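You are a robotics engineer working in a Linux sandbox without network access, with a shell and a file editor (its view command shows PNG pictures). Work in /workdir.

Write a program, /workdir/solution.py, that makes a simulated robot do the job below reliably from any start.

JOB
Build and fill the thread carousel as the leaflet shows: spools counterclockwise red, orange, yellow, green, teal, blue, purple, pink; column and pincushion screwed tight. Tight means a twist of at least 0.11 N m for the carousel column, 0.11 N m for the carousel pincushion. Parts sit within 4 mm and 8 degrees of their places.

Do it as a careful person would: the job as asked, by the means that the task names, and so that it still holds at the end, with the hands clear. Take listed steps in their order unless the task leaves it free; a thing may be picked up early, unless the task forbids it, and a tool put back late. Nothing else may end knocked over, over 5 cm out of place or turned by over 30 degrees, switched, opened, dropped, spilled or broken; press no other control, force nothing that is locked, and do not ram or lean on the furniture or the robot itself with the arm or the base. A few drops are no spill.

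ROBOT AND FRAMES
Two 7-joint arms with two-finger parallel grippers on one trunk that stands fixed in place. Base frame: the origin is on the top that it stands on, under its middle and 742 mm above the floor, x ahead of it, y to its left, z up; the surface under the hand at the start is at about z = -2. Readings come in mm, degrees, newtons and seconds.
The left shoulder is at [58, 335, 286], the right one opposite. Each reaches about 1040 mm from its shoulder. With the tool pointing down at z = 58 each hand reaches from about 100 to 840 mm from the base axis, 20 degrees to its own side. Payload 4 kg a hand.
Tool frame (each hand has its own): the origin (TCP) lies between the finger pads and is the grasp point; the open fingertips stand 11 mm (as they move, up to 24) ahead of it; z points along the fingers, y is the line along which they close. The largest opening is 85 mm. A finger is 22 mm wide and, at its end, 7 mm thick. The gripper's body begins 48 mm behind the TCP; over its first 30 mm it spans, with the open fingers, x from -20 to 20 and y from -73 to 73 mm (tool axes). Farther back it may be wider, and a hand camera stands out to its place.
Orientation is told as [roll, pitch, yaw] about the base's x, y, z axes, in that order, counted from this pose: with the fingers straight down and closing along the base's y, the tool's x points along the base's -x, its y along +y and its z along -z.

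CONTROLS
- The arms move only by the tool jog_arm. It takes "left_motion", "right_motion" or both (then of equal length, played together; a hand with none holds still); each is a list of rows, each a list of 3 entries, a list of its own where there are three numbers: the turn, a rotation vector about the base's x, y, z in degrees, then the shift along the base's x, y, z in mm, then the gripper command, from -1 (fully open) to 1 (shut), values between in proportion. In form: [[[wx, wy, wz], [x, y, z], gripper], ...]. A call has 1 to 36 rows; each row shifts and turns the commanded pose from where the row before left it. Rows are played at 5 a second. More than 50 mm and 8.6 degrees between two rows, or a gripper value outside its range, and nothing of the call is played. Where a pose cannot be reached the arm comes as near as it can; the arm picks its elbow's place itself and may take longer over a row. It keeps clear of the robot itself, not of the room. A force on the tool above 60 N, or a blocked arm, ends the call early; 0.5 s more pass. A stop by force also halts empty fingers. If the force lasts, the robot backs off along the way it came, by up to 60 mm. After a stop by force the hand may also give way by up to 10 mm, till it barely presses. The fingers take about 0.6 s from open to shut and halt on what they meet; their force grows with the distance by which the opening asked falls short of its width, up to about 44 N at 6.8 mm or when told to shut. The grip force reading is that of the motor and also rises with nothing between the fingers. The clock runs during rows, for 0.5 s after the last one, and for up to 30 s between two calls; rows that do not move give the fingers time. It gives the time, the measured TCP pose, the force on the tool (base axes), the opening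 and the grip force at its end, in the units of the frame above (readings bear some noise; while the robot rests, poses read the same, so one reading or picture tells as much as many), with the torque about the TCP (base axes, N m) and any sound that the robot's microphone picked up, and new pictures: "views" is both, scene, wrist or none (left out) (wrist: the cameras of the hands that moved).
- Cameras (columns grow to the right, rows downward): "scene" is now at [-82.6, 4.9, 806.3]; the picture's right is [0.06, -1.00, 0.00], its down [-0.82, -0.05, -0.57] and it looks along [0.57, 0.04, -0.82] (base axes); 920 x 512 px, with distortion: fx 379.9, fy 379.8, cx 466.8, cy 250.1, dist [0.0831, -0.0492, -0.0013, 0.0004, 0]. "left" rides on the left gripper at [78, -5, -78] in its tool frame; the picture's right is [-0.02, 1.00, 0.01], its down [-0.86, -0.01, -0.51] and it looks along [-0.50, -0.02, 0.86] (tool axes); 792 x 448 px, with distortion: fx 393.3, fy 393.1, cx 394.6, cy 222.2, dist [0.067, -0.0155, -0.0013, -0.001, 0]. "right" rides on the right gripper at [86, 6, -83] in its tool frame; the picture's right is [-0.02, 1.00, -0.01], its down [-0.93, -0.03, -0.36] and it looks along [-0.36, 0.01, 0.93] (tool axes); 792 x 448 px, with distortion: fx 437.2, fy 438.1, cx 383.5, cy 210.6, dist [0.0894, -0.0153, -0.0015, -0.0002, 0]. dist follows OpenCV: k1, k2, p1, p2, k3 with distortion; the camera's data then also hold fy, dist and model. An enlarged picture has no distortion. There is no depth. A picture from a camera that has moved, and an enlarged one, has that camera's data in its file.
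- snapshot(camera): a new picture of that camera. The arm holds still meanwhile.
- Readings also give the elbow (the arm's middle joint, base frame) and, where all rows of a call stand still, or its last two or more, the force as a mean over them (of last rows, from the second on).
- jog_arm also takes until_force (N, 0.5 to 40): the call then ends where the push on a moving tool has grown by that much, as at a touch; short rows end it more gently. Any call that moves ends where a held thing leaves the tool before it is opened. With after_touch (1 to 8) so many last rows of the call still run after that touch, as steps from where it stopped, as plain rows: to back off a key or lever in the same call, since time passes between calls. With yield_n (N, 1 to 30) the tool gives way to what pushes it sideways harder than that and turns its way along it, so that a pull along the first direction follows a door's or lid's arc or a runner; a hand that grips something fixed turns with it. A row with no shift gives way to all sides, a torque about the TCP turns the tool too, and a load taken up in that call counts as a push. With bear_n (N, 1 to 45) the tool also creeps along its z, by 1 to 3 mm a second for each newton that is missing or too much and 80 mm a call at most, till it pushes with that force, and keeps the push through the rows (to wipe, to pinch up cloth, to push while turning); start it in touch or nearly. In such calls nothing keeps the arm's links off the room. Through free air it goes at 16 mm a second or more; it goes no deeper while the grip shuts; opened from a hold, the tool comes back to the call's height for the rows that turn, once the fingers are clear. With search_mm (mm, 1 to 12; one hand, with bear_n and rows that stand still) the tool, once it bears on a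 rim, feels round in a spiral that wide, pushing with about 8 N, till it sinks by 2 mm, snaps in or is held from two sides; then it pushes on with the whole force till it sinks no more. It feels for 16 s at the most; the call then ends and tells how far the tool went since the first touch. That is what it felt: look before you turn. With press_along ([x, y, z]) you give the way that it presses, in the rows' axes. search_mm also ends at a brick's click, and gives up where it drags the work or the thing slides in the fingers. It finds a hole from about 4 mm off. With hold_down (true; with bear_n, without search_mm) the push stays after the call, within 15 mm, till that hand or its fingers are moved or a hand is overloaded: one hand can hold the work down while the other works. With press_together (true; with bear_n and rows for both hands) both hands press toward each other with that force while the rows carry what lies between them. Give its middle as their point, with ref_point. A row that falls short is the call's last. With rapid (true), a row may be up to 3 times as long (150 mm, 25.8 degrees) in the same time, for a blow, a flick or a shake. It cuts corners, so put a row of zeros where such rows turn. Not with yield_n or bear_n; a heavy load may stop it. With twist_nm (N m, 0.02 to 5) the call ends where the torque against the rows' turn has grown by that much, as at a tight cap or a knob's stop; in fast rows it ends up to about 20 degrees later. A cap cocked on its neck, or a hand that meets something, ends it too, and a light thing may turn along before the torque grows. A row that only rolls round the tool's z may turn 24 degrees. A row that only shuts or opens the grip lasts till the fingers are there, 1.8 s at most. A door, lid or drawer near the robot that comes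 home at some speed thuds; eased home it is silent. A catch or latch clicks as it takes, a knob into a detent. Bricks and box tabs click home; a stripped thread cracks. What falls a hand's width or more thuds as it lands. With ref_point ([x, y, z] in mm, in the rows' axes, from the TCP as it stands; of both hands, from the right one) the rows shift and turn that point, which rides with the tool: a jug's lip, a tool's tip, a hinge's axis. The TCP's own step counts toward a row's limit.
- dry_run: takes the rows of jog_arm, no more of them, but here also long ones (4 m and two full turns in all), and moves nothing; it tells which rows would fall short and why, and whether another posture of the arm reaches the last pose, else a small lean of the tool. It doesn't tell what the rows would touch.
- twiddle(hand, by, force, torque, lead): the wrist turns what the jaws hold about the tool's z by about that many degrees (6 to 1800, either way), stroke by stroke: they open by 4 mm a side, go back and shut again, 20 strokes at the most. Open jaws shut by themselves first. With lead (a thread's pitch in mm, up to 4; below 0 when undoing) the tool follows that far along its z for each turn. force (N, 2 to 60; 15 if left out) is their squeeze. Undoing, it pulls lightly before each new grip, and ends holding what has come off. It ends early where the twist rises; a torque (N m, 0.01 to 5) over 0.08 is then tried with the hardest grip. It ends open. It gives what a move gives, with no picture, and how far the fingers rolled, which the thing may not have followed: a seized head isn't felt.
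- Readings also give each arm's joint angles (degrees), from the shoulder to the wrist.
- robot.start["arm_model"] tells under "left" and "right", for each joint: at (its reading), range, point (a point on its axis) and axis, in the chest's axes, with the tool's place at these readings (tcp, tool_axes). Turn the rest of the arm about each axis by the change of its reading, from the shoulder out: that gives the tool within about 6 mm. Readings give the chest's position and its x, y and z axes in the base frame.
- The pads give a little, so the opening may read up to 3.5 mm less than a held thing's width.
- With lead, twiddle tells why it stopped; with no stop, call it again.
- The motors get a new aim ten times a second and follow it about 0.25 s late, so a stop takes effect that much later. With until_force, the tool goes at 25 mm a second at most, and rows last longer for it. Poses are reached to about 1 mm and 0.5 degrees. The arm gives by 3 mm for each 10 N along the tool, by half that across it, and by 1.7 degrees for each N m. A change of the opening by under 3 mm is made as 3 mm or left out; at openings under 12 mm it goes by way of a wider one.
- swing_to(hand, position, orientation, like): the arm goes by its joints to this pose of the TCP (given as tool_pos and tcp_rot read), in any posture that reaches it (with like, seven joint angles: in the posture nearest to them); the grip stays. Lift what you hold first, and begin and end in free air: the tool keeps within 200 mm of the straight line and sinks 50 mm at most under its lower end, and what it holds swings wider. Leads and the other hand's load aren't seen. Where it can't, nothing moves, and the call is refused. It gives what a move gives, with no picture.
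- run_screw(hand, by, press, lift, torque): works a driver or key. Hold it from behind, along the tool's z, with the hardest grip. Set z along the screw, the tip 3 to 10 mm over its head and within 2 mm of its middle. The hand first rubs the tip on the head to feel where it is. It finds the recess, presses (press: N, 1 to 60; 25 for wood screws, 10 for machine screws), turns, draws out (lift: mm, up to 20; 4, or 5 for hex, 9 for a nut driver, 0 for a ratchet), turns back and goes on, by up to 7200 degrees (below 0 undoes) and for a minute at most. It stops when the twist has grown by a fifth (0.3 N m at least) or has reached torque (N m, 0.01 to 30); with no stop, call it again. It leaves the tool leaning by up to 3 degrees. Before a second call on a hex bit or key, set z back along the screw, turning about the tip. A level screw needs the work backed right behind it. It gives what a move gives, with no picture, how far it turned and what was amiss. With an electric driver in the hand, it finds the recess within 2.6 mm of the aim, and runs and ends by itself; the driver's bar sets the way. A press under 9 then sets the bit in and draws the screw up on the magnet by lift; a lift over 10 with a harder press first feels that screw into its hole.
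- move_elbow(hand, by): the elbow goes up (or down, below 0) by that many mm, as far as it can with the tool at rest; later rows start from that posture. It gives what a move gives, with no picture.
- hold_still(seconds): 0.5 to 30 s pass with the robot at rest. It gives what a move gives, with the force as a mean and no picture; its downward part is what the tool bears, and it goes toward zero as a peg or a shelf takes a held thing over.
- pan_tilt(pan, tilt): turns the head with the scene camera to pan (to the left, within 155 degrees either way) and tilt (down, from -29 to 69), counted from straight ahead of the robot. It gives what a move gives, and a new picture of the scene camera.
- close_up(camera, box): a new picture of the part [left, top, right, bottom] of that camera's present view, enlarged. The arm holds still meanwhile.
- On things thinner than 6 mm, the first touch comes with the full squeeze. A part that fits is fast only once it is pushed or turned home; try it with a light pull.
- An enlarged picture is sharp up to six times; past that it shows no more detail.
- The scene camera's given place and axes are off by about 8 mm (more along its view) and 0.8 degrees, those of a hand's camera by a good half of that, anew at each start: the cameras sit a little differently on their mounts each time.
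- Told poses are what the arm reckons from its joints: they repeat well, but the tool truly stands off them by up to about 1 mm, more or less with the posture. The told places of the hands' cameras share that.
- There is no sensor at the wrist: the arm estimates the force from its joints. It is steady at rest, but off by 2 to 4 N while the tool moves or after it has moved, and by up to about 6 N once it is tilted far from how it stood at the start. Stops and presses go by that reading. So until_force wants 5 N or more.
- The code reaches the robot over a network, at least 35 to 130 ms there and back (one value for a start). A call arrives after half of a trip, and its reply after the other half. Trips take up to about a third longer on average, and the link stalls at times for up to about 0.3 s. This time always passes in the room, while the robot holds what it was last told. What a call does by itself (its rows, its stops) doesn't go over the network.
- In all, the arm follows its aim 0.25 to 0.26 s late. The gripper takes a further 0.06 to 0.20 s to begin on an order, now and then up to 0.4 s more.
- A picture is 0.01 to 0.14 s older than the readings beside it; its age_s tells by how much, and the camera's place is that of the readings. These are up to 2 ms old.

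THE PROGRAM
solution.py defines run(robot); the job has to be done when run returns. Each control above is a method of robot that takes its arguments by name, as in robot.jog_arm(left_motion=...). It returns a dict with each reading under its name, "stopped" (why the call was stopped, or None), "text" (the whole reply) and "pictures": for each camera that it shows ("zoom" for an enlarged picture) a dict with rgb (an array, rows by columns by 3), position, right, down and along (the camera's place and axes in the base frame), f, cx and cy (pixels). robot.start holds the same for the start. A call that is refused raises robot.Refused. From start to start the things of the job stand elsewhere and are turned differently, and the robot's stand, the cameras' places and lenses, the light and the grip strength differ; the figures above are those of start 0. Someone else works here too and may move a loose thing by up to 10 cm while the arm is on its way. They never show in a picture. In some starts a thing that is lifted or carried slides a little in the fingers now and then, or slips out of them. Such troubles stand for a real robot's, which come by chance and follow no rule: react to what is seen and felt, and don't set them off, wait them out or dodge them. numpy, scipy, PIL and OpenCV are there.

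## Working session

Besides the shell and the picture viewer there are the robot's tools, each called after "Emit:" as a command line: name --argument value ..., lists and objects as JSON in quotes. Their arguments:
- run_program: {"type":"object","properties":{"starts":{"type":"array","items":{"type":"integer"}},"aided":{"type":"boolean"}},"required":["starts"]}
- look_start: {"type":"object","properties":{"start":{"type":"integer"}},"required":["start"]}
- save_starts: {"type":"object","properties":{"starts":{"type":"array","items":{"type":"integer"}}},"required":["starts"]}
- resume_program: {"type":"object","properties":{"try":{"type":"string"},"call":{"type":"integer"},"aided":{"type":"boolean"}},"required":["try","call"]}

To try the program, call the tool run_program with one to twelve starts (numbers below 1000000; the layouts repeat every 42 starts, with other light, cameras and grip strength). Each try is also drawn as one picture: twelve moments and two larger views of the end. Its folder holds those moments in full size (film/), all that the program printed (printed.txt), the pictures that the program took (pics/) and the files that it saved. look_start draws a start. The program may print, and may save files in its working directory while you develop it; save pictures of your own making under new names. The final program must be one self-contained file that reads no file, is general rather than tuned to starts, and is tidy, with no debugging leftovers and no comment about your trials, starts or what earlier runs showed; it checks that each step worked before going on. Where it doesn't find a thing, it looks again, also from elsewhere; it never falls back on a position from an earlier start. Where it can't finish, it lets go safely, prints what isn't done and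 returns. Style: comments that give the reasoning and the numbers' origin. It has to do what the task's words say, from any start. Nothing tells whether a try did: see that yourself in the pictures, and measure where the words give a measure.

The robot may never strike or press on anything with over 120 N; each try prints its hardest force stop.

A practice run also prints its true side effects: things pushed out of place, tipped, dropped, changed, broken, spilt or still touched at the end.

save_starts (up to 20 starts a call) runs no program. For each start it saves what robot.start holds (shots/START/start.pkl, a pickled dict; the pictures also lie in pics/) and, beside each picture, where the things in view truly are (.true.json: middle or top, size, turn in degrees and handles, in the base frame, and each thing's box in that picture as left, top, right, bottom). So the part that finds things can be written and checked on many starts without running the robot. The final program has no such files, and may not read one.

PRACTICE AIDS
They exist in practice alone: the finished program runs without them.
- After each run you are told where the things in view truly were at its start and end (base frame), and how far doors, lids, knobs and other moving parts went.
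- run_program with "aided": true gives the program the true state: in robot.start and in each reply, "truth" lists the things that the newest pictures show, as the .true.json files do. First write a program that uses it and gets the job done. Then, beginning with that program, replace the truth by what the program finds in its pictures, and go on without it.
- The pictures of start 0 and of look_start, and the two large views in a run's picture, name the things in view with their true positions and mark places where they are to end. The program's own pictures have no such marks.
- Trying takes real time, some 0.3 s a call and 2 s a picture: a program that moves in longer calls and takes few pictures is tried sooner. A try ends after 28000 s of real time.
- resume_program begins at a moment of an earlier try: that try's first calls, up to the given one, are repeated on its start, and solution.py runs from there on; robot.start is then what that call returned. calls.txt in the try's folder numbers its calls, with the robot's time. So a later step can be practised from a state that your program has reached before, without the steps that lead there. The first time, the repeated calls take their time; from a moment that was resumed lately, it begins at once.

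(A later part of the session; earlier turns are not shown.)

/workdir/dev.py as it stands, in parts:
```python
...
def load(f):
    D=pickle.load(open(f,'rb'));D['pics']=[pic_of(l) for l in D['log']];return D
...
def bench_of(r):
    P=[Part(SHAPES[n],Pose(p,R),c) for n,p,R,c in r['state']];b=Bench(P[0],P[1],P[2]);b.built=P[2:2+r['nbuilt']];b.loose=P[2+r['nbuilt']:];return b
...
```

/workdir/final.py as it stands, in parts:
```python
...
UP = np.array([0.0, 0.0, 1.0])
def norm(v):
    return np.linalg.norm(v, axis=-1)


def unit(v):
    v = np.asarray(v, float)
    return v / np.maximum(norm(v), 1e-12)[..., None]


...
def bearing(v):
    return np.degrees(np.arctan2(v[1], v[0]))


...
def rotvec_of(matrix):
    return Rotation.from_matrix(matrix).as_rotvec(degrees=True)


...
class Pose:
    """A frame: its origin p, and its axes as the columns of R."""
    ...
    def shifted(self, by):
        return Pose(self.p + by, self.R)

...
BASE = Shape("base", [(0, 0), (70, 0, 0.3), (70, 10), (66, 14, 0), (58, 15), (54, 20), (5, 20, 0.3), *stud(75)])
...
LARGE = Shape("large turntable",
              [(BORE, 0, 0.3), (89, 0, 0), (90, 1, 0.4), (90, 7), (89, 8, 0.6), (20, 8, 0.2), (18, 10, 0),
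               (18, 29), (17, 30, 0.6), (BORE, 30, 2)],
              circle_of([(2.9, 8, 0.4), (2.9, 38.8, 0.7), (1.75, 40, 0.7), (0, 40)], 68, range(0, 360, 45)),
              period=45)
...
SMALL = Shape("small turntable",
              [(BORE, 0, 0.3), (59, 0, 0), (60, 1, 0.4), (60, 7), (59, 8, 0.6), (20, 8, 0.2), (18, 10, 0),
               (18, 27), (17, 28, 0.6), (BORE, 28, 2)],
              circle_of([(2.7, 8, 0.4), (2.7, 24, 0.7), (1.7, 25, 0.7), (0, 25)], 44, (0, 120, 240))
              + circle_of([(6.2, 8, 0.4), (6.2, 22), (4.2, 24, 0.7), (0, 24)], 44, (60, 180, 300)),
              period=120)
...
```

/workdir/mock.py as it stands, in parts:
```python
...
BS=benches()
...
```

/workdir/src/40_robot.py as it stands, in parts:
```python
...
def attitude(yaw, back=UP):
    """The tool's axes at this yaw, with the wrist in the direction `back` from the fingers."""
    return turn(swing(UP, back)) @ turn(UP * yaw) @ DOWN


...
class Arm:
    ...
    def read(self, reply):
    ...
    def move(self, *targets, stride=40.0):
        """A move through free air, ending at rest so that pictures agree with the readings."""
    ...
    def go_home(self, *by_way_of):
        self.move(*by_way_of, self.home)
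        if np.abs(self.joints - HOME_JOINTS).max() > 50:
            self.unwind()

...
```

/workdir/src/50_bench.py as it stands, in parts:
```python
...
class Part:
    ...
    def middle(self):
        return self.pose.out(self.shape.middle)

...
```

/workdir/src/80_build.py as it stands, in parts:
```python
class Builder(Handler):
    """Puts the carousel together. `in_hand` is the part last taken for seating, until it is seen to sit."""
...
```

```bash
cd /workdir; ps aux | grep mock | head; tail -5 o1.txt; cat mock.py
```

```text
agent     4839  0.0  0.0   7696  3288 ?        SN   Jan04   0:00 timeout 3300 python3 mock.py range(106,166)
agent     5171  0.0  0.0   4320  2648 ?        S    00:36   0:00 grep mock
147 L11 mat[585.  53.] 6 base[569.  41.] done 20 calls 388 puts 5 spins 0 ridge=112 bend=25 nb=22 tw=64 far=17 near=379 75s 
148 L17 mat[515.  95.] 20 base[607. 139.] done 20 calls 396 puts 6 spins 0 ridge=94 bend=19 nb=22 tw=86 far=10 near=304 106s 
149 L20 mat[544. -57.] 29 base[553. -86.] done 20 calls 412 puts 8 spins 0 ridge=79 bend=22 nb=20 tw=29 far=10 near=335 85s 
150 L3 mat[588.  -5.] 9 base[601. -12.] done 20 calls 395 puts 6 spins 0 ridge=76 bend=30 nb=21 tw=71 far=13 near=412 102s 
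151 L26 mat[635.  36.] -9 base[682.  67.] done 14 calls 338 puts 5 spins 3 ridge=120 bend=36 nb=19 tw=86 far=12 near=467 93s TROUBLE the small turntable is out of reach
# kinematic mock of the whole job with perfect perception, on recorded benches under other stands
exec(open('dev.py').read())
import traceback,os
LOG=[]
def log(*a,**k): LOG.append(' '.join(map(str,a)))
def keep_all(*a,**k): pass
def checkpoint(*a): pass
START=pickle.load(open('shots/0/start.pkl','rb'))
class Fake:
    class Refused(Exception): pass
    def __init__(s):
        s.start=START;s.r=dict(START);s.T={a:Pose(START[a+'_tool_pos'],DOWN) for a in('left','right')};s.n=0;s.worst={}
    def put(s,a):
        T=s.T[a];s.r[a+'_tool_pos']=T.p;s.r[a+'_tcp_rot']=Rotation.from_matrix(T.R@DOWN).as_euler('xyz',degrees=True)
        arm=J.arms[a=='right'];s.r[a+'_joint angles']=HOME_JOINTS;s.r[a+'_elbow']=arm.posture(T)[0];s.r.update(stopped=None,text='');s.n+=1;return s.r
    def jog_arm(s,left_motion=None,right_motion=None,**k):
        a='left' if left_motion else 'right';arm=J.arms[a=='right']
        for w,d,g in left_motion or right_motion:
            assert norm(np.array(w))<8.6 and norm(np.array(d))<50
            T=s.T[a]=Pose(s.T[a].p+d,turn(w)@s.T[a].R)
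            e,wr,bend,tw=arm.posture(T)
            for key,v in dict(ridge=norm(np.linspace([arm.shoulder,e],[e,wr],15).reshape(-1,1,3)-arm.ridge).min(initial=999),bend=bend,nb=117-bend,tw=175-abs(tw)*(s.n>4),far=735-norm(wr-arm.shoulder),near=norm(wr-arm.shoulder)).items(): s.worst[key]=min(s.worst.get(key,999),round(v))
        o=42.5*(1-g)
        if g==1:
            p=arm.load or min(W,key=lambda p:p.distance(T.p+T.axis*20));o=width_of(p.shape,T.inverse()@p.pose if not arm.load else arm.held)
        s.r[a+'_opening']=o;s.r[a+'_torque']=[0,0,g==1];return s.put(a)
    def twiddle(s,hand,**k):
        s.T[hand]=s.T[hand].shifted(-UP*THREAD);return {**s.put(hand),'fingers rolled':1400,'stopped':'torque'}
    def pan_tilt(s,**k): return START
class Pic:
    told=Pose()
    def cover(s,*a): pass
    def project(s,p): return p
Part.margin=0
Camera.shoot=lambda s,p:Pic()
class F(Fit): pin_score=.5
def locate(P,shape,g,*a,**k): return F(shape,g[0],.6,1e4)
def refine(P,shape,pose,*a,**k): return F(shape,pose,.6,1e4)
def relocate(P,part,*a,**k): return F(part.shape,part.pose,.6,1e4)
def settle(p,P,shape,pose,*a): return F(shape,pose,.6,1e4)
def identify(p,px,fl,P,shapes,*a): return F(shapes[0],Pose())
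def calibrate(*a): return Pose(),np.zeros(3),0
def find_large(w,shape,*a): return F(shape,[p for p in W if p.shape is shape][0].pose,.6,1e4)
def find_furniture(*a): return B.mat,B.easel
def find_flat(w,wire,g): return B.mat if wire is MAT else B.easel
def find_turntables(*a): return []
def find_parts(P,wanted,b,*a): return [p for p in W[1:] if p not in b.built]
def name_colours(*a): pass
_lg=Handler.let_go
def let_go(s,arm,o):
    p=arm.load;_lg(s,arm,o)
    if not s.bench.raised(p) and p.pose.tilt<50: p.pose=Pose([*p.middle[:2],s.bench.mat.pose.p[2]],turn(UP*bearing(p.pose.R[:,0])))
Handler.let_go=let_go
def benches():
    if not os.path.exists('data/benches.pkl'):
        out={}
        for d in sorted(glob.glob('data/surveys/*.pkl')+glob.glob('runs/03*/pics.pkl')):
            try:
                f=open(d,'rb');r=pickle.load(f)
                while r['tag']!='survey': r=pickle.load(f)
            except Exception: continue
            if r['nbuilt']==1 and len(r['state'])==23: out[int(d.split('start')[1].replace('/','_').split('_')[0])%42]=dict(state=r['state'],nbuilt=1)
        pickle.dump(out,open('data/benches.pkl','wb'))
    return pickle.load(open('data/benches.pkl','rb'))
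BS=benches()
def sim(seed,most=60):
    global J,W,B
    rng=np.random.default_rng(seed);LOG.clear()
    while 1:
        k=seed if seed in BS else rng.choice(list(BS));B=bench_of(BS[k]);m=B.mat.pose
        if seed in BS: break
        M=Pose([rng.uniform(350,650),rng.uniform(-200,200),m.p[2]],turn(UP*rng.uniform(-most,most)))@m.inverse()
        for p in [B.mat,B.easel]+B.parts: p.pose=M@p.pose
        feet=np.array([[58,335],[58,-335],[-20,0]]);C=np.array([p.middle[:2] for p in B.parts]);R=np.array([p.shape.radius for p in B.parts])
        if norm(B.easel.skin[:,None,:2]-feet).min()>85 and (norm(C[:,None]-feet).min(1)-R).min()>90 and norm(C[:,None]-feet[:2]).min(1).max()<775: break
    W=list(B.parts);r=Fake();J=None;J=Builder(r);J.patience=1;t=time.time()
    import io,contextlib
    with contextlib.redirect_stdout(io.StringIO()): J.build()
    odd=[l[-200:] for l in LOG if l.startswith(('TROUBLE','Error','PARK'))]
    return f'{seed} L{k} mat{B.mat.pose.p[:2].round()} {bearing(B.mat.pose.R[:,0]):.0f} base{W[0].pose.p[:2].round()} done {J.steps_done} calls {r.n} puts {sum(l.startswith("put down") for l in LOG)} spins {sum(l.startswith("SPIN") for l in LOG)} {" ".join(f"{k}={v}" for k,v in r.worst.items())} {time.time()-t:.0f}s '+' | '.join(dict.fromkeys(odd))
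if __name__=='__main__':
    import multiprocessing as mp
    with mp.Pool(2) as pool:
        for l in pool.imap(sim,eval(sys.argv[1])): print(l,flush=True)
```

```bash
cd /workdir && grep -n "" runs/032_start28/log.txt | sed -n '/column slipped/,/412 /p' | head -60; grep -n -B3 -A25 "574 " runs/032_start112/log.txt | head -70; sed -n '405,414p' runs/032_start28/calls.txt | cut -c1-600
```

```text
138:[327 678s] TROUBLE the column slipped
139:[327 678s] checkpoint trouble
140:[330 686s]    sight large turntable 0.52 pins 0.51 shift [ 0.9 -0.1 -0.7] spin 0.1 tilt 0.3
141:[331 687s] put down column at [ 601.3 -313.9    5.8] tilt 0 tool [-0.  0. -1.]
142:[333 696s]    ! jog_arm stopped in row 14 (right hand): the force on the tool changed by as much as was asked; the commanded pose now lies on the row's line, as far along as 
143:[334 697s]    ! jog_arm stopped in row 6 (right hand): the force on the tool changed by as much as was asked; the commanded pose now lies on the row's line, as far along as t
144:[334 697s]    at [  0.3  -0.1 -32.5] F [-3.  -0.9  2.1] joints [ 10.4  44.5  15.4  83.7 -13.3  53.7  44.4]
145:[368 769s]    sight large turntable 0.56 pins 0.59 shift [-1.5 -0.   1.3] spin -0.1 tilt 0.1
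146:[368 769s]    small turntable 0.53 [159.2 204.9   5.7] tilt 0
147:[368 769s] survey 10 / 10 14 thimble [196.  69.   5.] t86 e1.0 margin 0
148:[368 769s] checkpoint 10
149:[371 791s] inspect column 0.55 moved [-0.4 -0.  -0.1] tilt 0
150:[374 795s] pick column right cost 0.0 open 40 score 0.56 moved [-0.  0. -0.]
151:[376 801s]    grip 26.1 at [-0.1 -0.3  0. ] F [-1.1  2.2  1. ]
152:[379 808s]    sight large turntable 0.55 pins 0.57 shift [ 0.8 -0.  -0.9] spin 0.2 tilt 0.3
153:[380 808s]    gauge 0.49 foot [-0.2 -0.1 61.5] change [-0.1  0.1  0.5] lean [0.5 0.1]
154:[384 812s]    over [ 0.2  0.3 14.8] F [-0.5  2.9  0.1]
155:[385 814s]    down [-0.1  0.   5.4] F [-1.4  1.9 -0.9]
156:[385 814s] checkpoint screw
157:[386 876s]    twiddle 930.0 None at [397.5 -55.6 133.4] j7 -174.9
158:[387 940s]    ! twiddle stopped: the twist at the wrist rose to the torque asked for
159:[387 940s]    twiddle 682.0 the twist at the wrist rose to the torque asked for at [397.8 -55.5 130.7] j7 -129.6
160:[389 946s]    wrist 6.3 -17.1
161:[393 950s]    twist 0.17
162:[397 956s]    twist 0.12
163:[401 961s]    twist 0.14
164:[402 972s]    ! twiddle stopped: the twist at the wrist rose to the torque asked for
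165:[402 972s]    twiddle 2.0 the twist at the wrist rose to the torque asked for at [397.5 -55.7 130.9] j7 -23.2
166:[404 974s]    wrist -17.7 -18.4
167:[407 978s]    sight large turntable 0.56 pins 0.56 shift [0.1 0.  0.1] spin -0.1 tilt 0.3
168:[407 978s]    seated 0.48 off [ 0.1 -0.1 -0.5] tilt 0.2
169:[407 978s] checkpoint 11
170:[410 988s]    ! jog_arm right hand out of reach, approached as far as the arm can: row 14 (row 14: the arm would meet the other arm; short by 4.0 mm and 3.0 degrees)
171:[410 988s] TROUBLE the right hand did not get to [118. 193. 142.]
172:[410 988s] checkpoint trouble
173:[411 989s]    ! jog_arm right hand out of reach, approached as far as the arm can: row 2 (row 2: the arm would meet the other arm; short by 5.0 mm and 0.0 degrees)
174:[412 990s]    ! jog_arm right hand out of reach, approached as far as the arm can: row 1 (row 1: the arm would meet the other arm; short by 15.0 mm and 0.0 degrees)
242-[564 1245s] put down thimble at [245.6 107.8  16.2] tilt 90 tool [ 0.  0. -1.]
243-[566 1250s]    at [ 0.  -0.   0.5] F [-0.1  2.1 -0.2] joints [ 85.9  43.1  26.5 103.7 -27.3  37.9 -21.3]
244-[572 1260s] inspect thimble 0.54 moved [ 3.5  3.1 -0.5] tilt 89
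245:[574 1268s]    ! jog_arm right hand out of reach, approached as far as the arm can: row 18 (row 18: the arm would meet the robot's body; short by 2.0 mm and 5.0 degrees)
246:[574 1268s] TROUBLE the right hand did not get to [205.  92.  49.]
247:[574 1268s] checkpoint trouble
248-[575 1268s]    ! jog_arm right hand out of reach, approached as far as the arm can: row 1 (row 1: the arm would meet the robot's body; short by 4.0 mm and 0.0 degrees)
249-[578 1285s] SWING [ 400.1 -500.1  300.1] [-24.4  10.5   2.8  96.1  -0.4  73.1  27.2]
250-[579 1285s]    sight small turntable 0.53 pins 0.50 shift [ 0.7 -0.3 -0.7] spin -0.1 tilt 0.0
251-[607 1339s]    sight small turntable 0.48 pins 0.41 shift [-0.8 -0.4  0.4] spin 0.2 tilt 0.3
252-[607 1339s] survey 3 / 3 14 thimble [240. 107.  16.] t89 e0.8 margin 0
253-[607 1339s] checkpoint 17
254-[611 1356s] inspect thimble 0.54 moved [-0.6 -0.8 -0.9] tilt 89
255-[614 1363s] pick thimble right cost 17.2 open 33 score 0.58 moved [0.9 0.6 0.1]
256-[616 1367s]    grip 19.2 at [-0.2  0.5  1.3] F [-0.3  2.9  0.7]
257-[618 1368s]    gauge 0.50 foot [-7.   0.3 31.3] change [ 0.3  0.4 -0.6] lean [ -1.3 -45.1]
258-[618 1368s] put down thimble at [235.5 103.6   6. ] tilt 0 tool [-0.7 -0.  -0.7]
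259-[620 1378s]    at [-0.3  0.1  0.5] F [ 0.7 -0.7  1.7] joints [ 25.5  75.5 -50.5  68.3  12.9  78.2 116.1]
260-[624 1388s] inspect thimble 0.56 moved [-1.  -0.4 -0.3] tilt 0
261-[627 1390s] pick thimble right cost 0.1 open 33 score 0.61 moved [0.1 0.  0.1]
262-[629 1394s]    grip 18.8 at [-0.2  0.2 -0.2] F [1.7 1.  0. ]
263-[632 1402s]    sight small turntable 0.42 pins 0.40 shift [0.1 0.2 0. ] spin -0.2 tilt 0.2
264-[633 1402s]    gauge 0.58 foot [ 0.3  0.1 28.2] change [ 0.3 -0.2 -0.9] lean [-0.1  0.7]
265-[637 1405s]    over [-0.2  0.2 19.6] F [1.2 0.8 1.8]
266-[638 1408s]    down [-0.3  0.1  0.1] F [ 1.1  1.2 -1. ]
267-[641 1411s]    sight small turntable 0.44 pins 0.44 shift [-0.2  0.2  0.1] spin -0.0 tilt 0.2
268-[641 1411s]    seated 0.56 off [ 0.1 -0.2 -0.5] tilt 1.2
269-[641 1411s] checkpoint 18
270-[643 1416s] inspect collar 0.66 moved [-0.2  0.2 -0. ] tilt 0
271-[646 1420s] pick collar right cost 0.0 open 36 score 0.65 moved [-0.  -0.3  0.4]
272-[648 1423s]    grip 22.0 at [-0.8  0.3 -0.4] F [2.7 0.9 0.7]
405 975.4 s jog_arm
406 978.2 s jog_arm
407 978.3 s close_up
408 984.1 s jog_arm
409 984.2 s close_up
410 987.6 s jog_arm
411 988.7 s jog_arm
412 989.6 s jog_arm
413 990.4 s jog_arm
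414 996.0 s swing_to
```

```bash
cd /workdir && ls runs/032_start28 runs/032_start28/film; python3 - <<'E'
import pickle
s=pickle.load(open('shots/0/start.pkl','rb'))
import pprint
pprint.pprint(s['arm_model'],width=200)
E
```

```text
runs/032_start28:
calls.txt
film
film.png
log.txt
pics
pics.pkl
printed.txt
solution.py
state_107.pkl
state_129.pkl
state_163.pkl
state_182.pkl
state_201.pkl
state_220.pkl
state_239.pkl
state_261.pkl
state_296.pkl
state_315.pkl
state_327.pkl
state_368.pkl
state_385.pkl
state_407.pkl
state_410.pkl
state_445.pkl
state_450.pkl
state_484.pkl
state_489.pkl
state_523.pkl
state_528.pkl
state_562.pkl
state_567.pkl
state_601.pkl
state_606.pkl
state_640.pkl
state_645.pkl
state_679.pkl
state_684.pkl
state_70.pkl

runs/032_start28/film:
00_0s.png
01_60s.png
02_104s.png
03_157s.png
04_264s.png
05_367s.png
06_513s.png
07_713s.png
08_1043s.png
09_1230s.png
10_1461s.png
11_1704s.png
{'left': {'at': [-22.27, 34.4, -56.95, 81.16, 28.66, 79.65, 144.9],
          'axis': [[0.0, 0.0, -1.0], [-0.379, 0.9254, 0.0], [0.5228, 0.2141, 0.8251], [0.4333, 0.7668, -0.4735], [0.8057, -0.565, -0.1777], [0.5739, 0.8189, -0.0017], [0.0007, -0.0025, -1.0]],
          'point': [[60.0, 330.0, -128.3], [58.0, 335.0, 0.0], [165.5, 385.9, 173.6], [272.8, 426.1, 350.2], [437.9, 303.4, 316.2], [523.2, 243.4, 297.4], [523.2, 242.9, 130.0]],
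          'range': [[-175.0, 175.0], [-126.0, 126.0], [-175.0, 175.0], [2.0, 145.0], [-175.0, 175.0], [-117.0, 117.0], [-175.0, 175.0]],
          'slides': [False, False, False, False, False, False, False],
          'tcp': [523.3, 242.5, -12.1],
          'tool_axes': [[-1.0, -0.0014, -0.0007], [-0.0014, 1.0, -0.0026], [0.0007, -0.0025, -1.0]]},
 'right': {'at': [-8.48, 19.04, -44.63, 89.62, 13.63, 76.96, 142.36],
           'axis': [[0.0, 0.0, 1.0], [0.1475, 0.9891, 0.0], [-0.3227, 0.0481, -0.9453], [-0.5519, 0.8018, 0.2292], [-0.7711, -0.5953, 0.2258], [-0.6111, 0.7915, -0.0003], [-0.0001, 0.0003, 1.0]],
           'point': [[60.0, -330.0, -128.3], [59.2, -335.3, 0.0], [126.1, -351.7, 198.9], [190.5, -356.8, 399.2], [347.7, -227.6, 353.6], [429.3, -164.4, 329.7], [429.2, -164.3, 162.3]],
           'range': [[-175.0, 175.0], [-126.0, 126.0], [-175.0, 175.0], [2.0, 145.0], [-175.0, 175.0], [-117.0, 117.0], [-175.0, 175.0]],
           'slides': [False, False, False, False, False, False, False],
           'tcp': [429.2, -164.3, 20.2],
           'tool_axes': [[-1.0, -0.0005, -0.0001], [-0.0005, 1.0, -0.0003], [0.0001, -0.0003, -1.0]]}}
```

View /workdir/runs/032_start28/film/08_1043s.png

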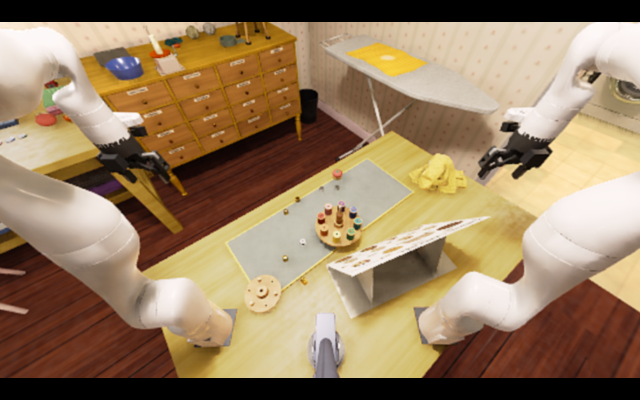

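View /workdir/runs/032_start28/film/00_0s.png

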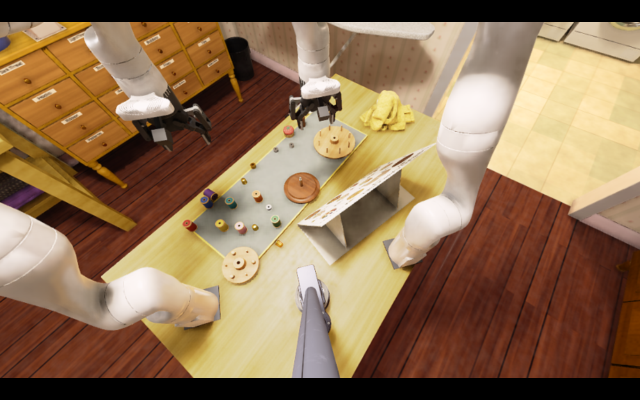

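```bash
cd /workdir && cat build.sh tail_full.py; cat > tail_probe.py <<'E'


def run(robot):
    J = Builder(robot)
    for arm in J.arms:
        arm.go_home(arm.aim.shifted(UP * max(arm.home.p[2] - arm.aim.p[2], 0)))
    arm = J.arms[1]
    arm.move(Pose([400, -100, 450], attitude(200)), Pose([400, 100, 350], attitude(230)))
    def probe(tag, *targets):
        poses = [arm.aim] + list(targets)
        rows = [[rotvec_of(b.R @ a.R.T).tolist(), (b.p - a.p).tolist(), -0.0] for a, b in zip(poses, poses[1:])]
        try:
            r = robot.dry_run(right_motion=rows)
            print(tag, r["text"][:330].replace("\n", " "))
        except robot.Refused as e:
            print(tag, "refused", e)
    for z in (50, 200):
        for yaw in (180, 270, 330):
            R = attitude(yaw)
            probe(f"foot from x z{z} yaw{yaw}", Pose([300, 280, z], R), Pose([60, 330, z], R))
            probe(f"foot from y z{z} yaw{yaw}", Pose([130, 100, z], R), Pose([60, 330, z], R))
            probe(f"post from x z{z} yaw{yaw}", Pose([300, 0, z], R), Pose([-100, 0, z], R))
            probe(f"post from x y100 z{z} yaw{yaw}", Pose([300, 100, z], R), Pose([-100, 100, z], R))
    for y in (-100, -50, 0, 50, 100):
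        R = attitude(180, unit([-1, 0, 1]))
        probe(f"lean y{y}", Pose([500, y, 50], R), Pose([100, y, 50], R))
E
./build.sh devlib.py tail_probe.py
```

```text
#!/bin/bash
# build.sh [dev tail]  -> solution.py
cd /workdir; cat src/[0-9]*.py "$@" > solution.py; python3 -m py_compile solution.py && wc -l solution.py
def run(robot):
    global PX
    cv2.setNumThreads(1)
    PX=Proxy(robot)
    job=Builder(PX)
    try:
        job.build();log('END',job.steps_done,'of',len(STEPS),level=0)
    except BaseException: log(traceback.format_exc(),level=1);log(traceback.format_exc().split('\n')[-2],level=0)
2121 solution.py
```

Emit:
run_program --starts '[28]' --aided true

```text
start 28: the program ran to its end; ended at 24 s after 32 calls; force stops 0; side effects: none; picture: runs/033_start28/film.png
truly, at the start (base frame, mm): carousel base middle [398.0, -55.0, 44.0], turned 40.0 degrees; bearing ring middle [804.0, -187.0, 9.0], turned 13.0 degrees; large turntable middle [588.0, -242.0, 26.0], turned 137.0 degrees; carousel spool middle [336.0, 353.0, 28.0], turned -66.0 degrees; carousel spool middle [391.0, 113.0, 28.0], turned 115.0 degrees; carousel spool middle [307.0, 248.0, 28.0], turned 148.0 degrees; carousel spool middle [274.0, 65.0, 28.0], turned 61.0 degrees; carousel spool middle [388.0, 209.0, 28.0], turned -37.0 degrees; carousel spool middle [414.0, 294.0, 28.0], turned 3.0 degrees; carousel spool middle [460.0, 287.0, 11.0], turned -47.0 degrees; carousel spool middle [280.0, 186.0, 28.0], turned -67.0 degrees; small turntable middle [159.0, 205.0, 20.0], turned 82.0 degrees; carousel bobbin middle [617.0, -59.0, 12.0], turned -174.0 degrees; carousel thimble middle [484.0, 157.0, 17.0], turned -77.0 degrees; carousel bobbin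 middle [344.0, 82.0, 12.0], turned 162.0 degrees; carousel thimble middle [277.0, 142.0, 17.0], turned 48.0 degrees
truly, at the end (base frame, mm): carousel base middle [398.0, -55.0, 44.0], turned 40.0 degrees; bearing ring middle [804.0, -187.0, 9.0], turned 13.0 degrees; large turntable middle [588.0, -242.0, 26.0], turned 137.0 degrees; carousel spool middle [336.0, 353.0, 28.0], turned -66.0 degrees; carousel spool middle [391.0, 113.0, 28.0], turned 115.0 degrees; carousel spool middle [307.0, 248.0, 28.0], turned 148.0 degrees; carousel spool middle [274.0, 65.0, 28.0], turned 61.0 degrees; carousel spool middle [388.0, 209.0, 28.0], turned -37.0 degrees; carousel spool middle [414.0, 294.0, 28.0], turned 3.0 degrees; carousel spool middle [460.0, 287.0, 11.0], turned -47.0 degrees; carousel spool middle [280.0, 186.0, 28.0], turned -67.0 degrees; small turntable middle [159.0, 205.0, 20.0], turned 82.0 degrees; carousel bobbin middle [617.0, -59.0, 12.0], turned -174.0 degrees; carousel thimble middle [484.0, 157.0, 17.0], turned -77.0 degrees; carousel bobbin middle [344.0, 82.0, 12.0], turned 162.0 degrees; carousel thimble middle [277.0, 142.0, 17.0], turned 48.0 degrees
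 about the base axes)
post from x y100 z200 yaw180 every row is in reach
foot from x z200 yaw270 right hand would fall short: row 2 (row 2: the arm would meet the other arm; short by 135.0 mm and 0.0 degrees; no clear posture reaches the last pose from here)
foot from y z200 yaw270 right hand would fall short: row 2 (row 2: the arm would meet the other arm; short by 162.0 mm and 0.0 degrees; no clear posture reaches the last pose from here)
post from x z200 yaw270 right hand would fall short: row 2 (row 2: the arm would meet the robot's body; short by 159.0 mm and 0.0 degrees; no clear posture reaches the last pose from here)
post from x y100 z200 yaw270 every row is in reach
foot from x z200 yaw330 right hand would fall short: row 2 (row 2: the arm would meet the other arm; short by 150.0 mm and 0.0 degrees; no clear posture reaches the last pose from here)
foot from y z200 yaw330 right hand would fall short: row 2 (row 2: the arm would meet the other arm; short by 117.0 mm and 0.0 degrees; no clear posture reaches the last pose from here)
post from x z200 yaw330 right hand would fall short: row 2 (row 2: the arm would meet the robot's body; short by 141.0 mm and 0.0 degrees; no clear posture reaches the last pose from here; it does with the tool turned by [13.0, -8.0, 0.0] degrees about the base axes)
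post from x y100 z200 yaw330 every row is in reach
lean y-100 right hand would fall short: row 2 (row 2: joint 4, 6 at its end (1 is at the shoulder); short by 170.0 mm and 0.0 degrees; another posture of the arm reaches the last pose)
lean y-50 right hand would fall short: row 2 (row 2: the arm would meet the robot's body; short by 125.0 mm and 0.0 degrees; no clear posture reaches the last pose from here; it does with the tool turned by [11.0, 0.0, 11.0] degrees about the base axes)
lean y0 right hand would fall short: row 2 (row 2: the arm would meet the robot's body; short by 133.0 mm and 0.0 degrees; no clear posture reaches the last pose from here; it does with the tool turned by [-15.0, 21.0, -15.0] degrees about the base axes)
lean y50 right hand would fall short: row 2 (row 2: the arm would meet the robot's body; short by 137.0 mm and 0.0 degrees; no clear posture reaches the last pose from here; it does with the tool turned by [-11.0, 0.0, -11.0] degrees about the base axes)
lean y100 right hand would fall short: row 2 (row 2: the arm would meet the robot's body; short by 136.0 mm and 0.0 degrees; another posture of the arm reaches the last pose)
```

```bash
cd /workdir && sed -e 's/right hand would fall short: //; s/no clear posture reaches the last pose from here//' runs/033_start28/printed.txt | cut -c1-170; tail -12 o1.txt | cut -c1-200
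```

```text
foot from x z50 yaw180 row 2 (row 2: the arm would meet the robot's body; short by 113.0 mm and 0.0 degrees; )
foot from y z50 yaw180 row 2 (row 2: the arm would meet the robot's body; short by 128.0 mm and 0.0 degrees; )
post from x z50 yaw180 row 2 (row 2: the arm would meet the robot's body; short by 165.0 mm and 0.0 degrees; ; it does with the tool turned by [30.0, 0.0, 0.0] degrees ab
post from x y100 z50 yaw180 row 2 (row 2: the arm would meet the robot's body; short by 137.0 mm and 0.0 degrees; another posture of the arm reaches the last pose)
foot from x z50 yaw270 row 2 (row 2: the arm would meet the robot's body; short by 133.0 mm and 0.0 degrees; )
foot from y z50 yaw270 row 2 (row 2: the arm would meet the robot's body; short by 149.0 mm and 0.0 degrees; )
post from x z50 yaw270 row 2 (row 2: the arm would meet the robot's body; short by 209.0 mm and 0.0 degrees; ; it does with the tool turned by [0.0, -15.0, 0.0] degrees a
post from x y100 z50 yaw270 every row is in reach
foot from x z50 yaw330 row 2 (row 2: the arm would meet the robot's body; short by 152.0 mm and 0.0 degrees; )
foot from y z50 yaw330 row 2 (row 2: the arm would meet the other arm; short by 134.0 mm and 0.0 degrees; )
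post from x z50 yaw330 row 2 (row 2: the arm would meet the robot's body; short by 179.0 mm and 0.0 degrees; ; it does with the tool turned by [14.0, 4.0, 0.0] degrees ab
post from x y100 z50 yaw330 row 2 (row 2: the arm would meet the robot's body; short by 145.0 mm and 0.0 degrees; another posture of the arm reaches the last pose)
foot from x z200 yaw180 row 2 (row 2: the arm would meet the other arm; short by 121.0 mm and 0.0 degrees; )
foot from y z200 yaw180 row 2 (row 2: the arm would meet the other arm; short by 137.0 mm and 0.0 degrees; )
post from x z200 yaw180 row 2 (row 2: the arm would meet the robot's body; short by 127.0 mm and 0.0 degrees; ; it does with the tool turned by [30.0, 0.0, 0.0] degrees a
post from x y100 z200 yaw180 every row is in reach
foot from x z200 yaw270 row 2 (row 2: the arm would meet the other arm; short by 135.0 mm and 0.0 degrees; )
foot from y z200 yaw270 row 2 (row 2: the arm would meet the other arm; short by 162.0 mm and 0.0 degrees; )
post from x z200 yaw270 row 2 (row 2: the arm would meet the robot's body; short by 159.0 mm and 0.0 degrees; )
post from x y100 z200 yaw270 every row is in reach
foot from x z200 yaw330 row 2 (row 2: the arm would meet the other arm; short by 150.0 mm and 0.0 degrees; )
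foot from y z200 yaw330 row 2 (row 2: the arm would meet the other arm; short by 117.0 mm and 0.0 degrees; )
post from x z200 yaw330 row 2 (row 2: the arm would meet the robot's body; short by 141.0 mm and 0.0 degrees; ; it does with the tool turned by [13.0, -8.0, 0.0] degrees 
post from x y100 z200 yaw330 every row is in reach
lean y-100 row 2 (row 2: joint 4, 6 at its end (1 is at the shoulder); short by 170.0 mm and 0.0 degrees; another posture of the arm reaches the last pose)
lean y-50 row 2 (row 2: the arm would meet the robot's body; short by 125.0 mm and 0.0 degrees; ; it does with the tool turned by [11.0, 0.0, 11.0] degrees about the base
lean y0 row 2 (row 2: the arm would meet the robot's body; short by 133.0 mm and 0.0 degrees; ; it does with the tool turned by [-15.0, 21.0, -15.0] degrees about the bas
lean y50 row 2 (row 2: the arm would meet the robot's body; short by 137.0 mm and 0.0 degrees; ; it does with the tool turned by [-11.0, 0.0, -11.0] degrees about the bas
lean y100 row 2 (row 2: the arm would meet the robot's body; short by 136.0 mm and 0.0 degrees; another posture of the arm reaches the last pose)
142 L16 mat[ 592. -111.] 15 base[625. -92.] done 20 calls 439 puts 10 spins 0 ridge=103 bend=22 nb=26 tw=50 far=17 near=439 137s 
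143 L8 mat[562. 153.] -14 base[539. 172.] done 20 calls 429 puts 9 spins 0 ridge=79 bend=31 nb=9 tw=50 far=-3 near=422 116s 
144 L18 mat[563. 111.] -2 base[497.  83.] done 20 calls 391 puts 5 spins 0 ridge=64 bend=28 nb=19 tw=47 far=17 near=406 89s 
145 L7 mat[ 628. -189.] 1 base[ 621. -175.] done 20 calls 410 puts 8 spins 0 ridge=90 bend=33 nb=22 tw=86 far=17 near=447 101s 
146 L29 mat[583. -35.] -5 base[566. -56.] done 20 calls 381 puts 4 spins 0 ridge=86 bend=30 nb=20 tw=49 far=17 near=436 92s 
147 L11 mat[585.  53.] 6 base[569.  41.] done 20 calls 388 puts 5 spins 0 ridge=112 bend=25 nb=22 tw=64 far=17 near=379 75s 
148 L17 mat[515.  95.] 20 base[607. 139.] done 20 calls 396 puts 6 spins 0 ridge=94 bend=19 nb=22 tw=86 far=10 near=304 106s 
149 L20 mat[544. -57.] 29 base[553. -86.] done 20 calls 412 puts 8 spins 0 ridge=79 bend=22 nb=20 tw=29 far=10 near=335 85s 
150 L3 mat[588.  -5.] 9 base[601. -12.] done 20 calls 395 puts 6 spins 0 ridge=76 bend=30 nb=21 tw=71 far=13 near=412 102s 
151 L26 mat[635.  36.] -9 base[682.  67.] done 14 calls 338 puts 5 spins 3 ridge=120 bend=36 nb=19 tw=86 far=12 near=467 93s TROUBLE the small turntable is out of reach
152 L12 mat[ 597. -162.] -8 base[ 576. -173.] done 20 calls 477 puts 14 spins 0 ridge=76 bend=28 nb=21 tw=68 far=17 near=407 129s 
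153 L1 mat[526. -40.] 34 base[ 490. -111.] done 20 calls 434 puts 9 spins 0 ridge=86 bend=20 nb=15 tw=42 far=10 near=262 100s 
```

```bash
cd /workdir && pkill -f mock.py; cat ed.py; cat dev.py; cat > t60.py <<'E'
exec(open('mock.py').read().split("if __name__")[0])
for k in sorted(BS):
    B=bench_of(BS[k]);m=B.mat.pose
    L=[p for p in B.parts if p.shape in (BASE,LARGE,SMALL)]
    C=np.array([p.middle[:2] for p in B.parts])
    print(k,m.p[:2].round(),round(bearing(m.R[:,0])),'easel',B.easel.pose.p[:2].round(),*[f'{p.shape.name[:5]}{p.middle[:2].round()}' for p in L],'far',round(norm(C[:,None]-[[58,335],[58,-335]]).min(1).max()),'minx',round(C[:,0].min()))
E
OMP_NUM_THREADS=1 python3 t60.py
```

```text
def rep(f,*pairs):
    import glob
    p=glob.glob(f'/workdir/src/{f}*.py')[0];s=open(p).read()
    for a,b in zip(pairs[::2],pairs[1::2]):
        assert s.count(a)==1,(f,s.count(a),a)
        s=s.replace(a,b)
    open(p,'w').write(s)
def between(f,a,b,new):
    import glob
    p=glob.glob(f'/workdir/src/{f}*.py')[0];s=open(p).read()
    i=s.index(a);j=s.index(b,i+1) if b else len(s)
    open(p,'w').write(s[:i]+new+s[j:])
import glob,pickle,time,sys
import numpy as np
np.set_printoptions(precision=2,suppress=True,linewidth=170)
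for _f in sorted(glob.glob('/workdir/src/[0-8]*.py')):
    exec(compile(open(_f).read(),_f,'exec'))
def draw(pic,items,up=1,im=None,col=(0,255,0)):
    if im is None: im=cv2.resize(pic.rgb,None,fx=up,fy=up,interpolation=cv2.INTER_CUBIC)
    for sh,pose in items:
        o,px,n,w=trace(pic,sh,pose,6/up)
        for u in px: cv2.circle(im,tuple(np.round(((u+.5)*up-.5)*16).astype(int).tolist()),12,col,-1,cv2.LINE_AA,4)
    return im
def crop(pic,im,sh,pose,size=380,k=1.15):
    up=im.shape[0]/pic.rgb.shape[0]
    m=pose.out(sh.middle);c=(pic.project(m)+.5)*up;r=sh.reach*pic.scale(m)*up*k;s=size/2/r
    if s<.8: im=cv2.GaussianBlur(im,(0,0),.35/s)
    return cv2.warpAffine(im,np.array([[s,0,size/2-c[0]*s],[0,s,size/2-c[1]*s]]),(size,size),flags=cv2.INTER_CUBIC)
def label(im,t):
    im=np.ascontiguousarray(im)
    for k,l in enumerate(t.split('\n')):
        cv2.putText(im,l,(3,13+14*k),0,.42,(0,0,0),3);cv2.putText(im,l,(3,13+14*k),0,.42,(255,255,255),1)
    return im
def sheet(ims,cols,out='/workdir/pics/m.png'):
    h=max(i.shape[0] for i in ims);w=max(i.shape[1] for i in ims)
    M=np.zeros((h*((len(ims)+cols-1)//cols),w*cols,3),np.uint8)
    for k,i in enumerate(ims): M[k//cols*h:k//cols*h+i.shape[0],k%cols*w:k%cols*w+i.shape[1]]=i
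    cv2.imwrite(out,M[...,::-1])
def pic_of(l):
    p=Picture(dict(rgb=cv2.imdecode(l['png'],1),f=l['f'],cx=l['centre'][0],cy=l['centre'][1],position=l['told'][0],right=l['told'][1][:,0],down=l['told'][1][:,1],along=l['told'][1][:,2]))
    p.eye=Pose(*l['eye']);p.covered=cv2.imdecode(l['cov'],0);p.tag=l['tag'];p.l=l;return p
def load(f):
    D=pickle.load(open(f,'rb'));D['pics']=[pic_of(l) for l in D['log']];return D
def loadsv(s):
    D=load(f'/workdir/data/sv{s}.pkl')
    try:
        for p,e in zip(D['pics'],pickle.load(open(f'/workdir/data/eyes{s}.pkl','rb'))):p.eye=Pose(*e)
    except FileNotFoundError: pass
    return D
def views(pics,sh,pose,size=250,k=1.5):
    return [crop(p,draw(p,[(sh,pose)],4),sh,pose,size,k) for p in pics if p.shows(p.project(pose.out(sh.middle)[None])).all()]
SHAPES={s.name:s for s in(BASE,RING,LARGE,SPOOL,COLUMN,SMALL,BOBBIN,THIMBLE,COLLAR,CUSHION,MAT,EASEL)}
def recs(run):
    f=open(glob.glob(f'/workdir/runs/{run}/pics.pkl')[0],'rb');out=[]
    while 1:
        try: out.append(pickle.load(f))
        except Exception: return out
def bench_of(r):
    P=[Part(SHAPES[n],Pose(p,R),c) for n,p,R,c in r['state']];b=Bench(P[0],P[1],P[2]);b.built=P[2:2+r['nbuilt']];b.loose=P[2+r['nbuilt']:];return b
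def show(run,ns,cols=2,scale=1.0,over=True):
    ims=[]
    for r in recs(run):
        if r['n'] in ns:
            for l in r['pics']:
                p=pic_of(l)
                items=[(SHAPES[r['fit'][0]],Pose(*r['fit'][1:]))] if 'fit' in r else [(q.shape,q.pose) for q in bench_of(r).parts]
                im=draw(p,items if over else [],1)
                ims.append(label(cv2.resize(im,None,fx=scale,fy=scale,interpolation=cv2.INTER_AREA),f"{r['n']} {r['tag']}"))
    sheet(ims,cols)
0 [456.  13.] 3 easel [280. -46.] base[407. -19.] large[ 444. -276.] small[386. 362.] far 621 minx 310
1 [498.  92.] -5 easel [277.  28.] base[425.  61.] large[ 415. -173.] small[385. 409.] far 680 minx 339
2 [490.  59.] 0 easel [287.  -5.] base[523.  44.] large[ 436. -224.] small[430. 391.] far 634 minx 347
3 [491.  89.] 4 easel [281.  -7.] base[502.  80.] large[ 441. -181.] small[400. 423.] far 636 minx 344
4 [492.   1.] 6 easel [273.   8.] base[453.  61.] large[ 477. -250.] small[326. 353.] far 639 minx 310
5 [519. -16.] -3 easel [304. -30.] base[598.  23.] large[ 449. -295.] small[435. 357.] far 624 minx 344
6 [488. -14.] 5 easel [298.  59.] base[446.  -4.] large[ 447. -322.] small[384. 299.] far 642 minx 330
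7 [483.  65.] 0 easel [298. -38.] base[477.  79.] large[ 413. -236.] small[366. 367.] far 629 minx 342
8 [484. -32.] 1 easel [281. -21.] base[457. -18.] large[ 460. -277.] small[415. 335.] far 638 minx 331
9 [508. -51.] 2 easel [301. -31.] base[557. -37.] large[ 476. -300.] small[343. 278.] far 664 minx 343
10 [487.  17.] -3 easel [302.   8.] base[586.  58.] large[ 419. -273.] small[364. 385.] far 635 minx 358
11 [522.  47.] 2 easel [309.  -0.] base[506.  36.] large[ 482. -205.] small[388. 330.] far 686 minx 376
12 [482. -39.] -6 easel [276.  32.] base[461. -51.] large[ 412. -294.] small[463. 286.] far 643 minx 349
13 [484. -44.] 0 easel [284.  14.] base[453. -11.] large[ 439. -333.] small[422. 240.] far 674 minx 355
14 [518.  58.] 7 easel [299.   5.] base[441.  65.] large[ 516. -194.] small[393. 415.] far 666 minx 384
15 [478.  13.] 5 easel [295.  37.] base[434.  54.] large[ 445. -270.] small[396. 385.] far 635 minx 275
16 [440.  33.] 0 easel [259. -19.] base[476.  42.] large[ 401. -237.] small[341. 359.] far 613 minx 302
17 [526.  32.] -5 easel [344.  43.] base[628.  33.] large[ 470. -217.] small[429. 375.] far 645 minx 401
18 [488. -70.] 3 easel [281. -39.] base[ 423. -104.] large[ 405. -381.] small[390. 290.] far 669 minx 363
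19 [506.  25.] 7 easel [308.  22.] base[492.   0.] large[ 495. -293.] small[388. 386.] far 637 minx 351
20 [517.  19.] 4 easel [298.   8.] base[512. -10.] large[ 476. -277.] small[407. 361.] far 708 minx 370
21 [523.  67.] -4 easel [303.   6.] base[540.  68.] large[ 441. -193.] small[417. 359.] far 665 minx 390
22 [501. -67.] 5 easel [290. -34.] base[499. -44.] large[ 475. -347.] small[381. 248.] far 655 minx 338
23 [508. -77.] -2 easel [294.  -7.] base[415. -60.] large[ 479. -334.] small[419. 224.] far 685 minx 415
24 [480.  40.] 7 easel [293. -26.] base[464.  27.] large[ 467. -225.] small[377. 329.] far 619 minx 332
25 [506.  97.] 3 easel [298.  66.] base[490. 109.] large[ 479. -147.] small[362. 400.] far 662 minx 362
26 [484. 108.] 5 easel [295. -12.] base[523. 149.] large[ 470. -153.] small[379. 401.] far 647 minx 340
27 [509. -47.] 2 easel [291. -24.] base[474. -44.] large[ 477. -328.] small[411. 278.] far 668 minx 364
29 [516.  16.] -1 easel [286.  33.] base[502.  -7.] large[ 450. -257.] small[481. 384.] far 656 minx 346
```

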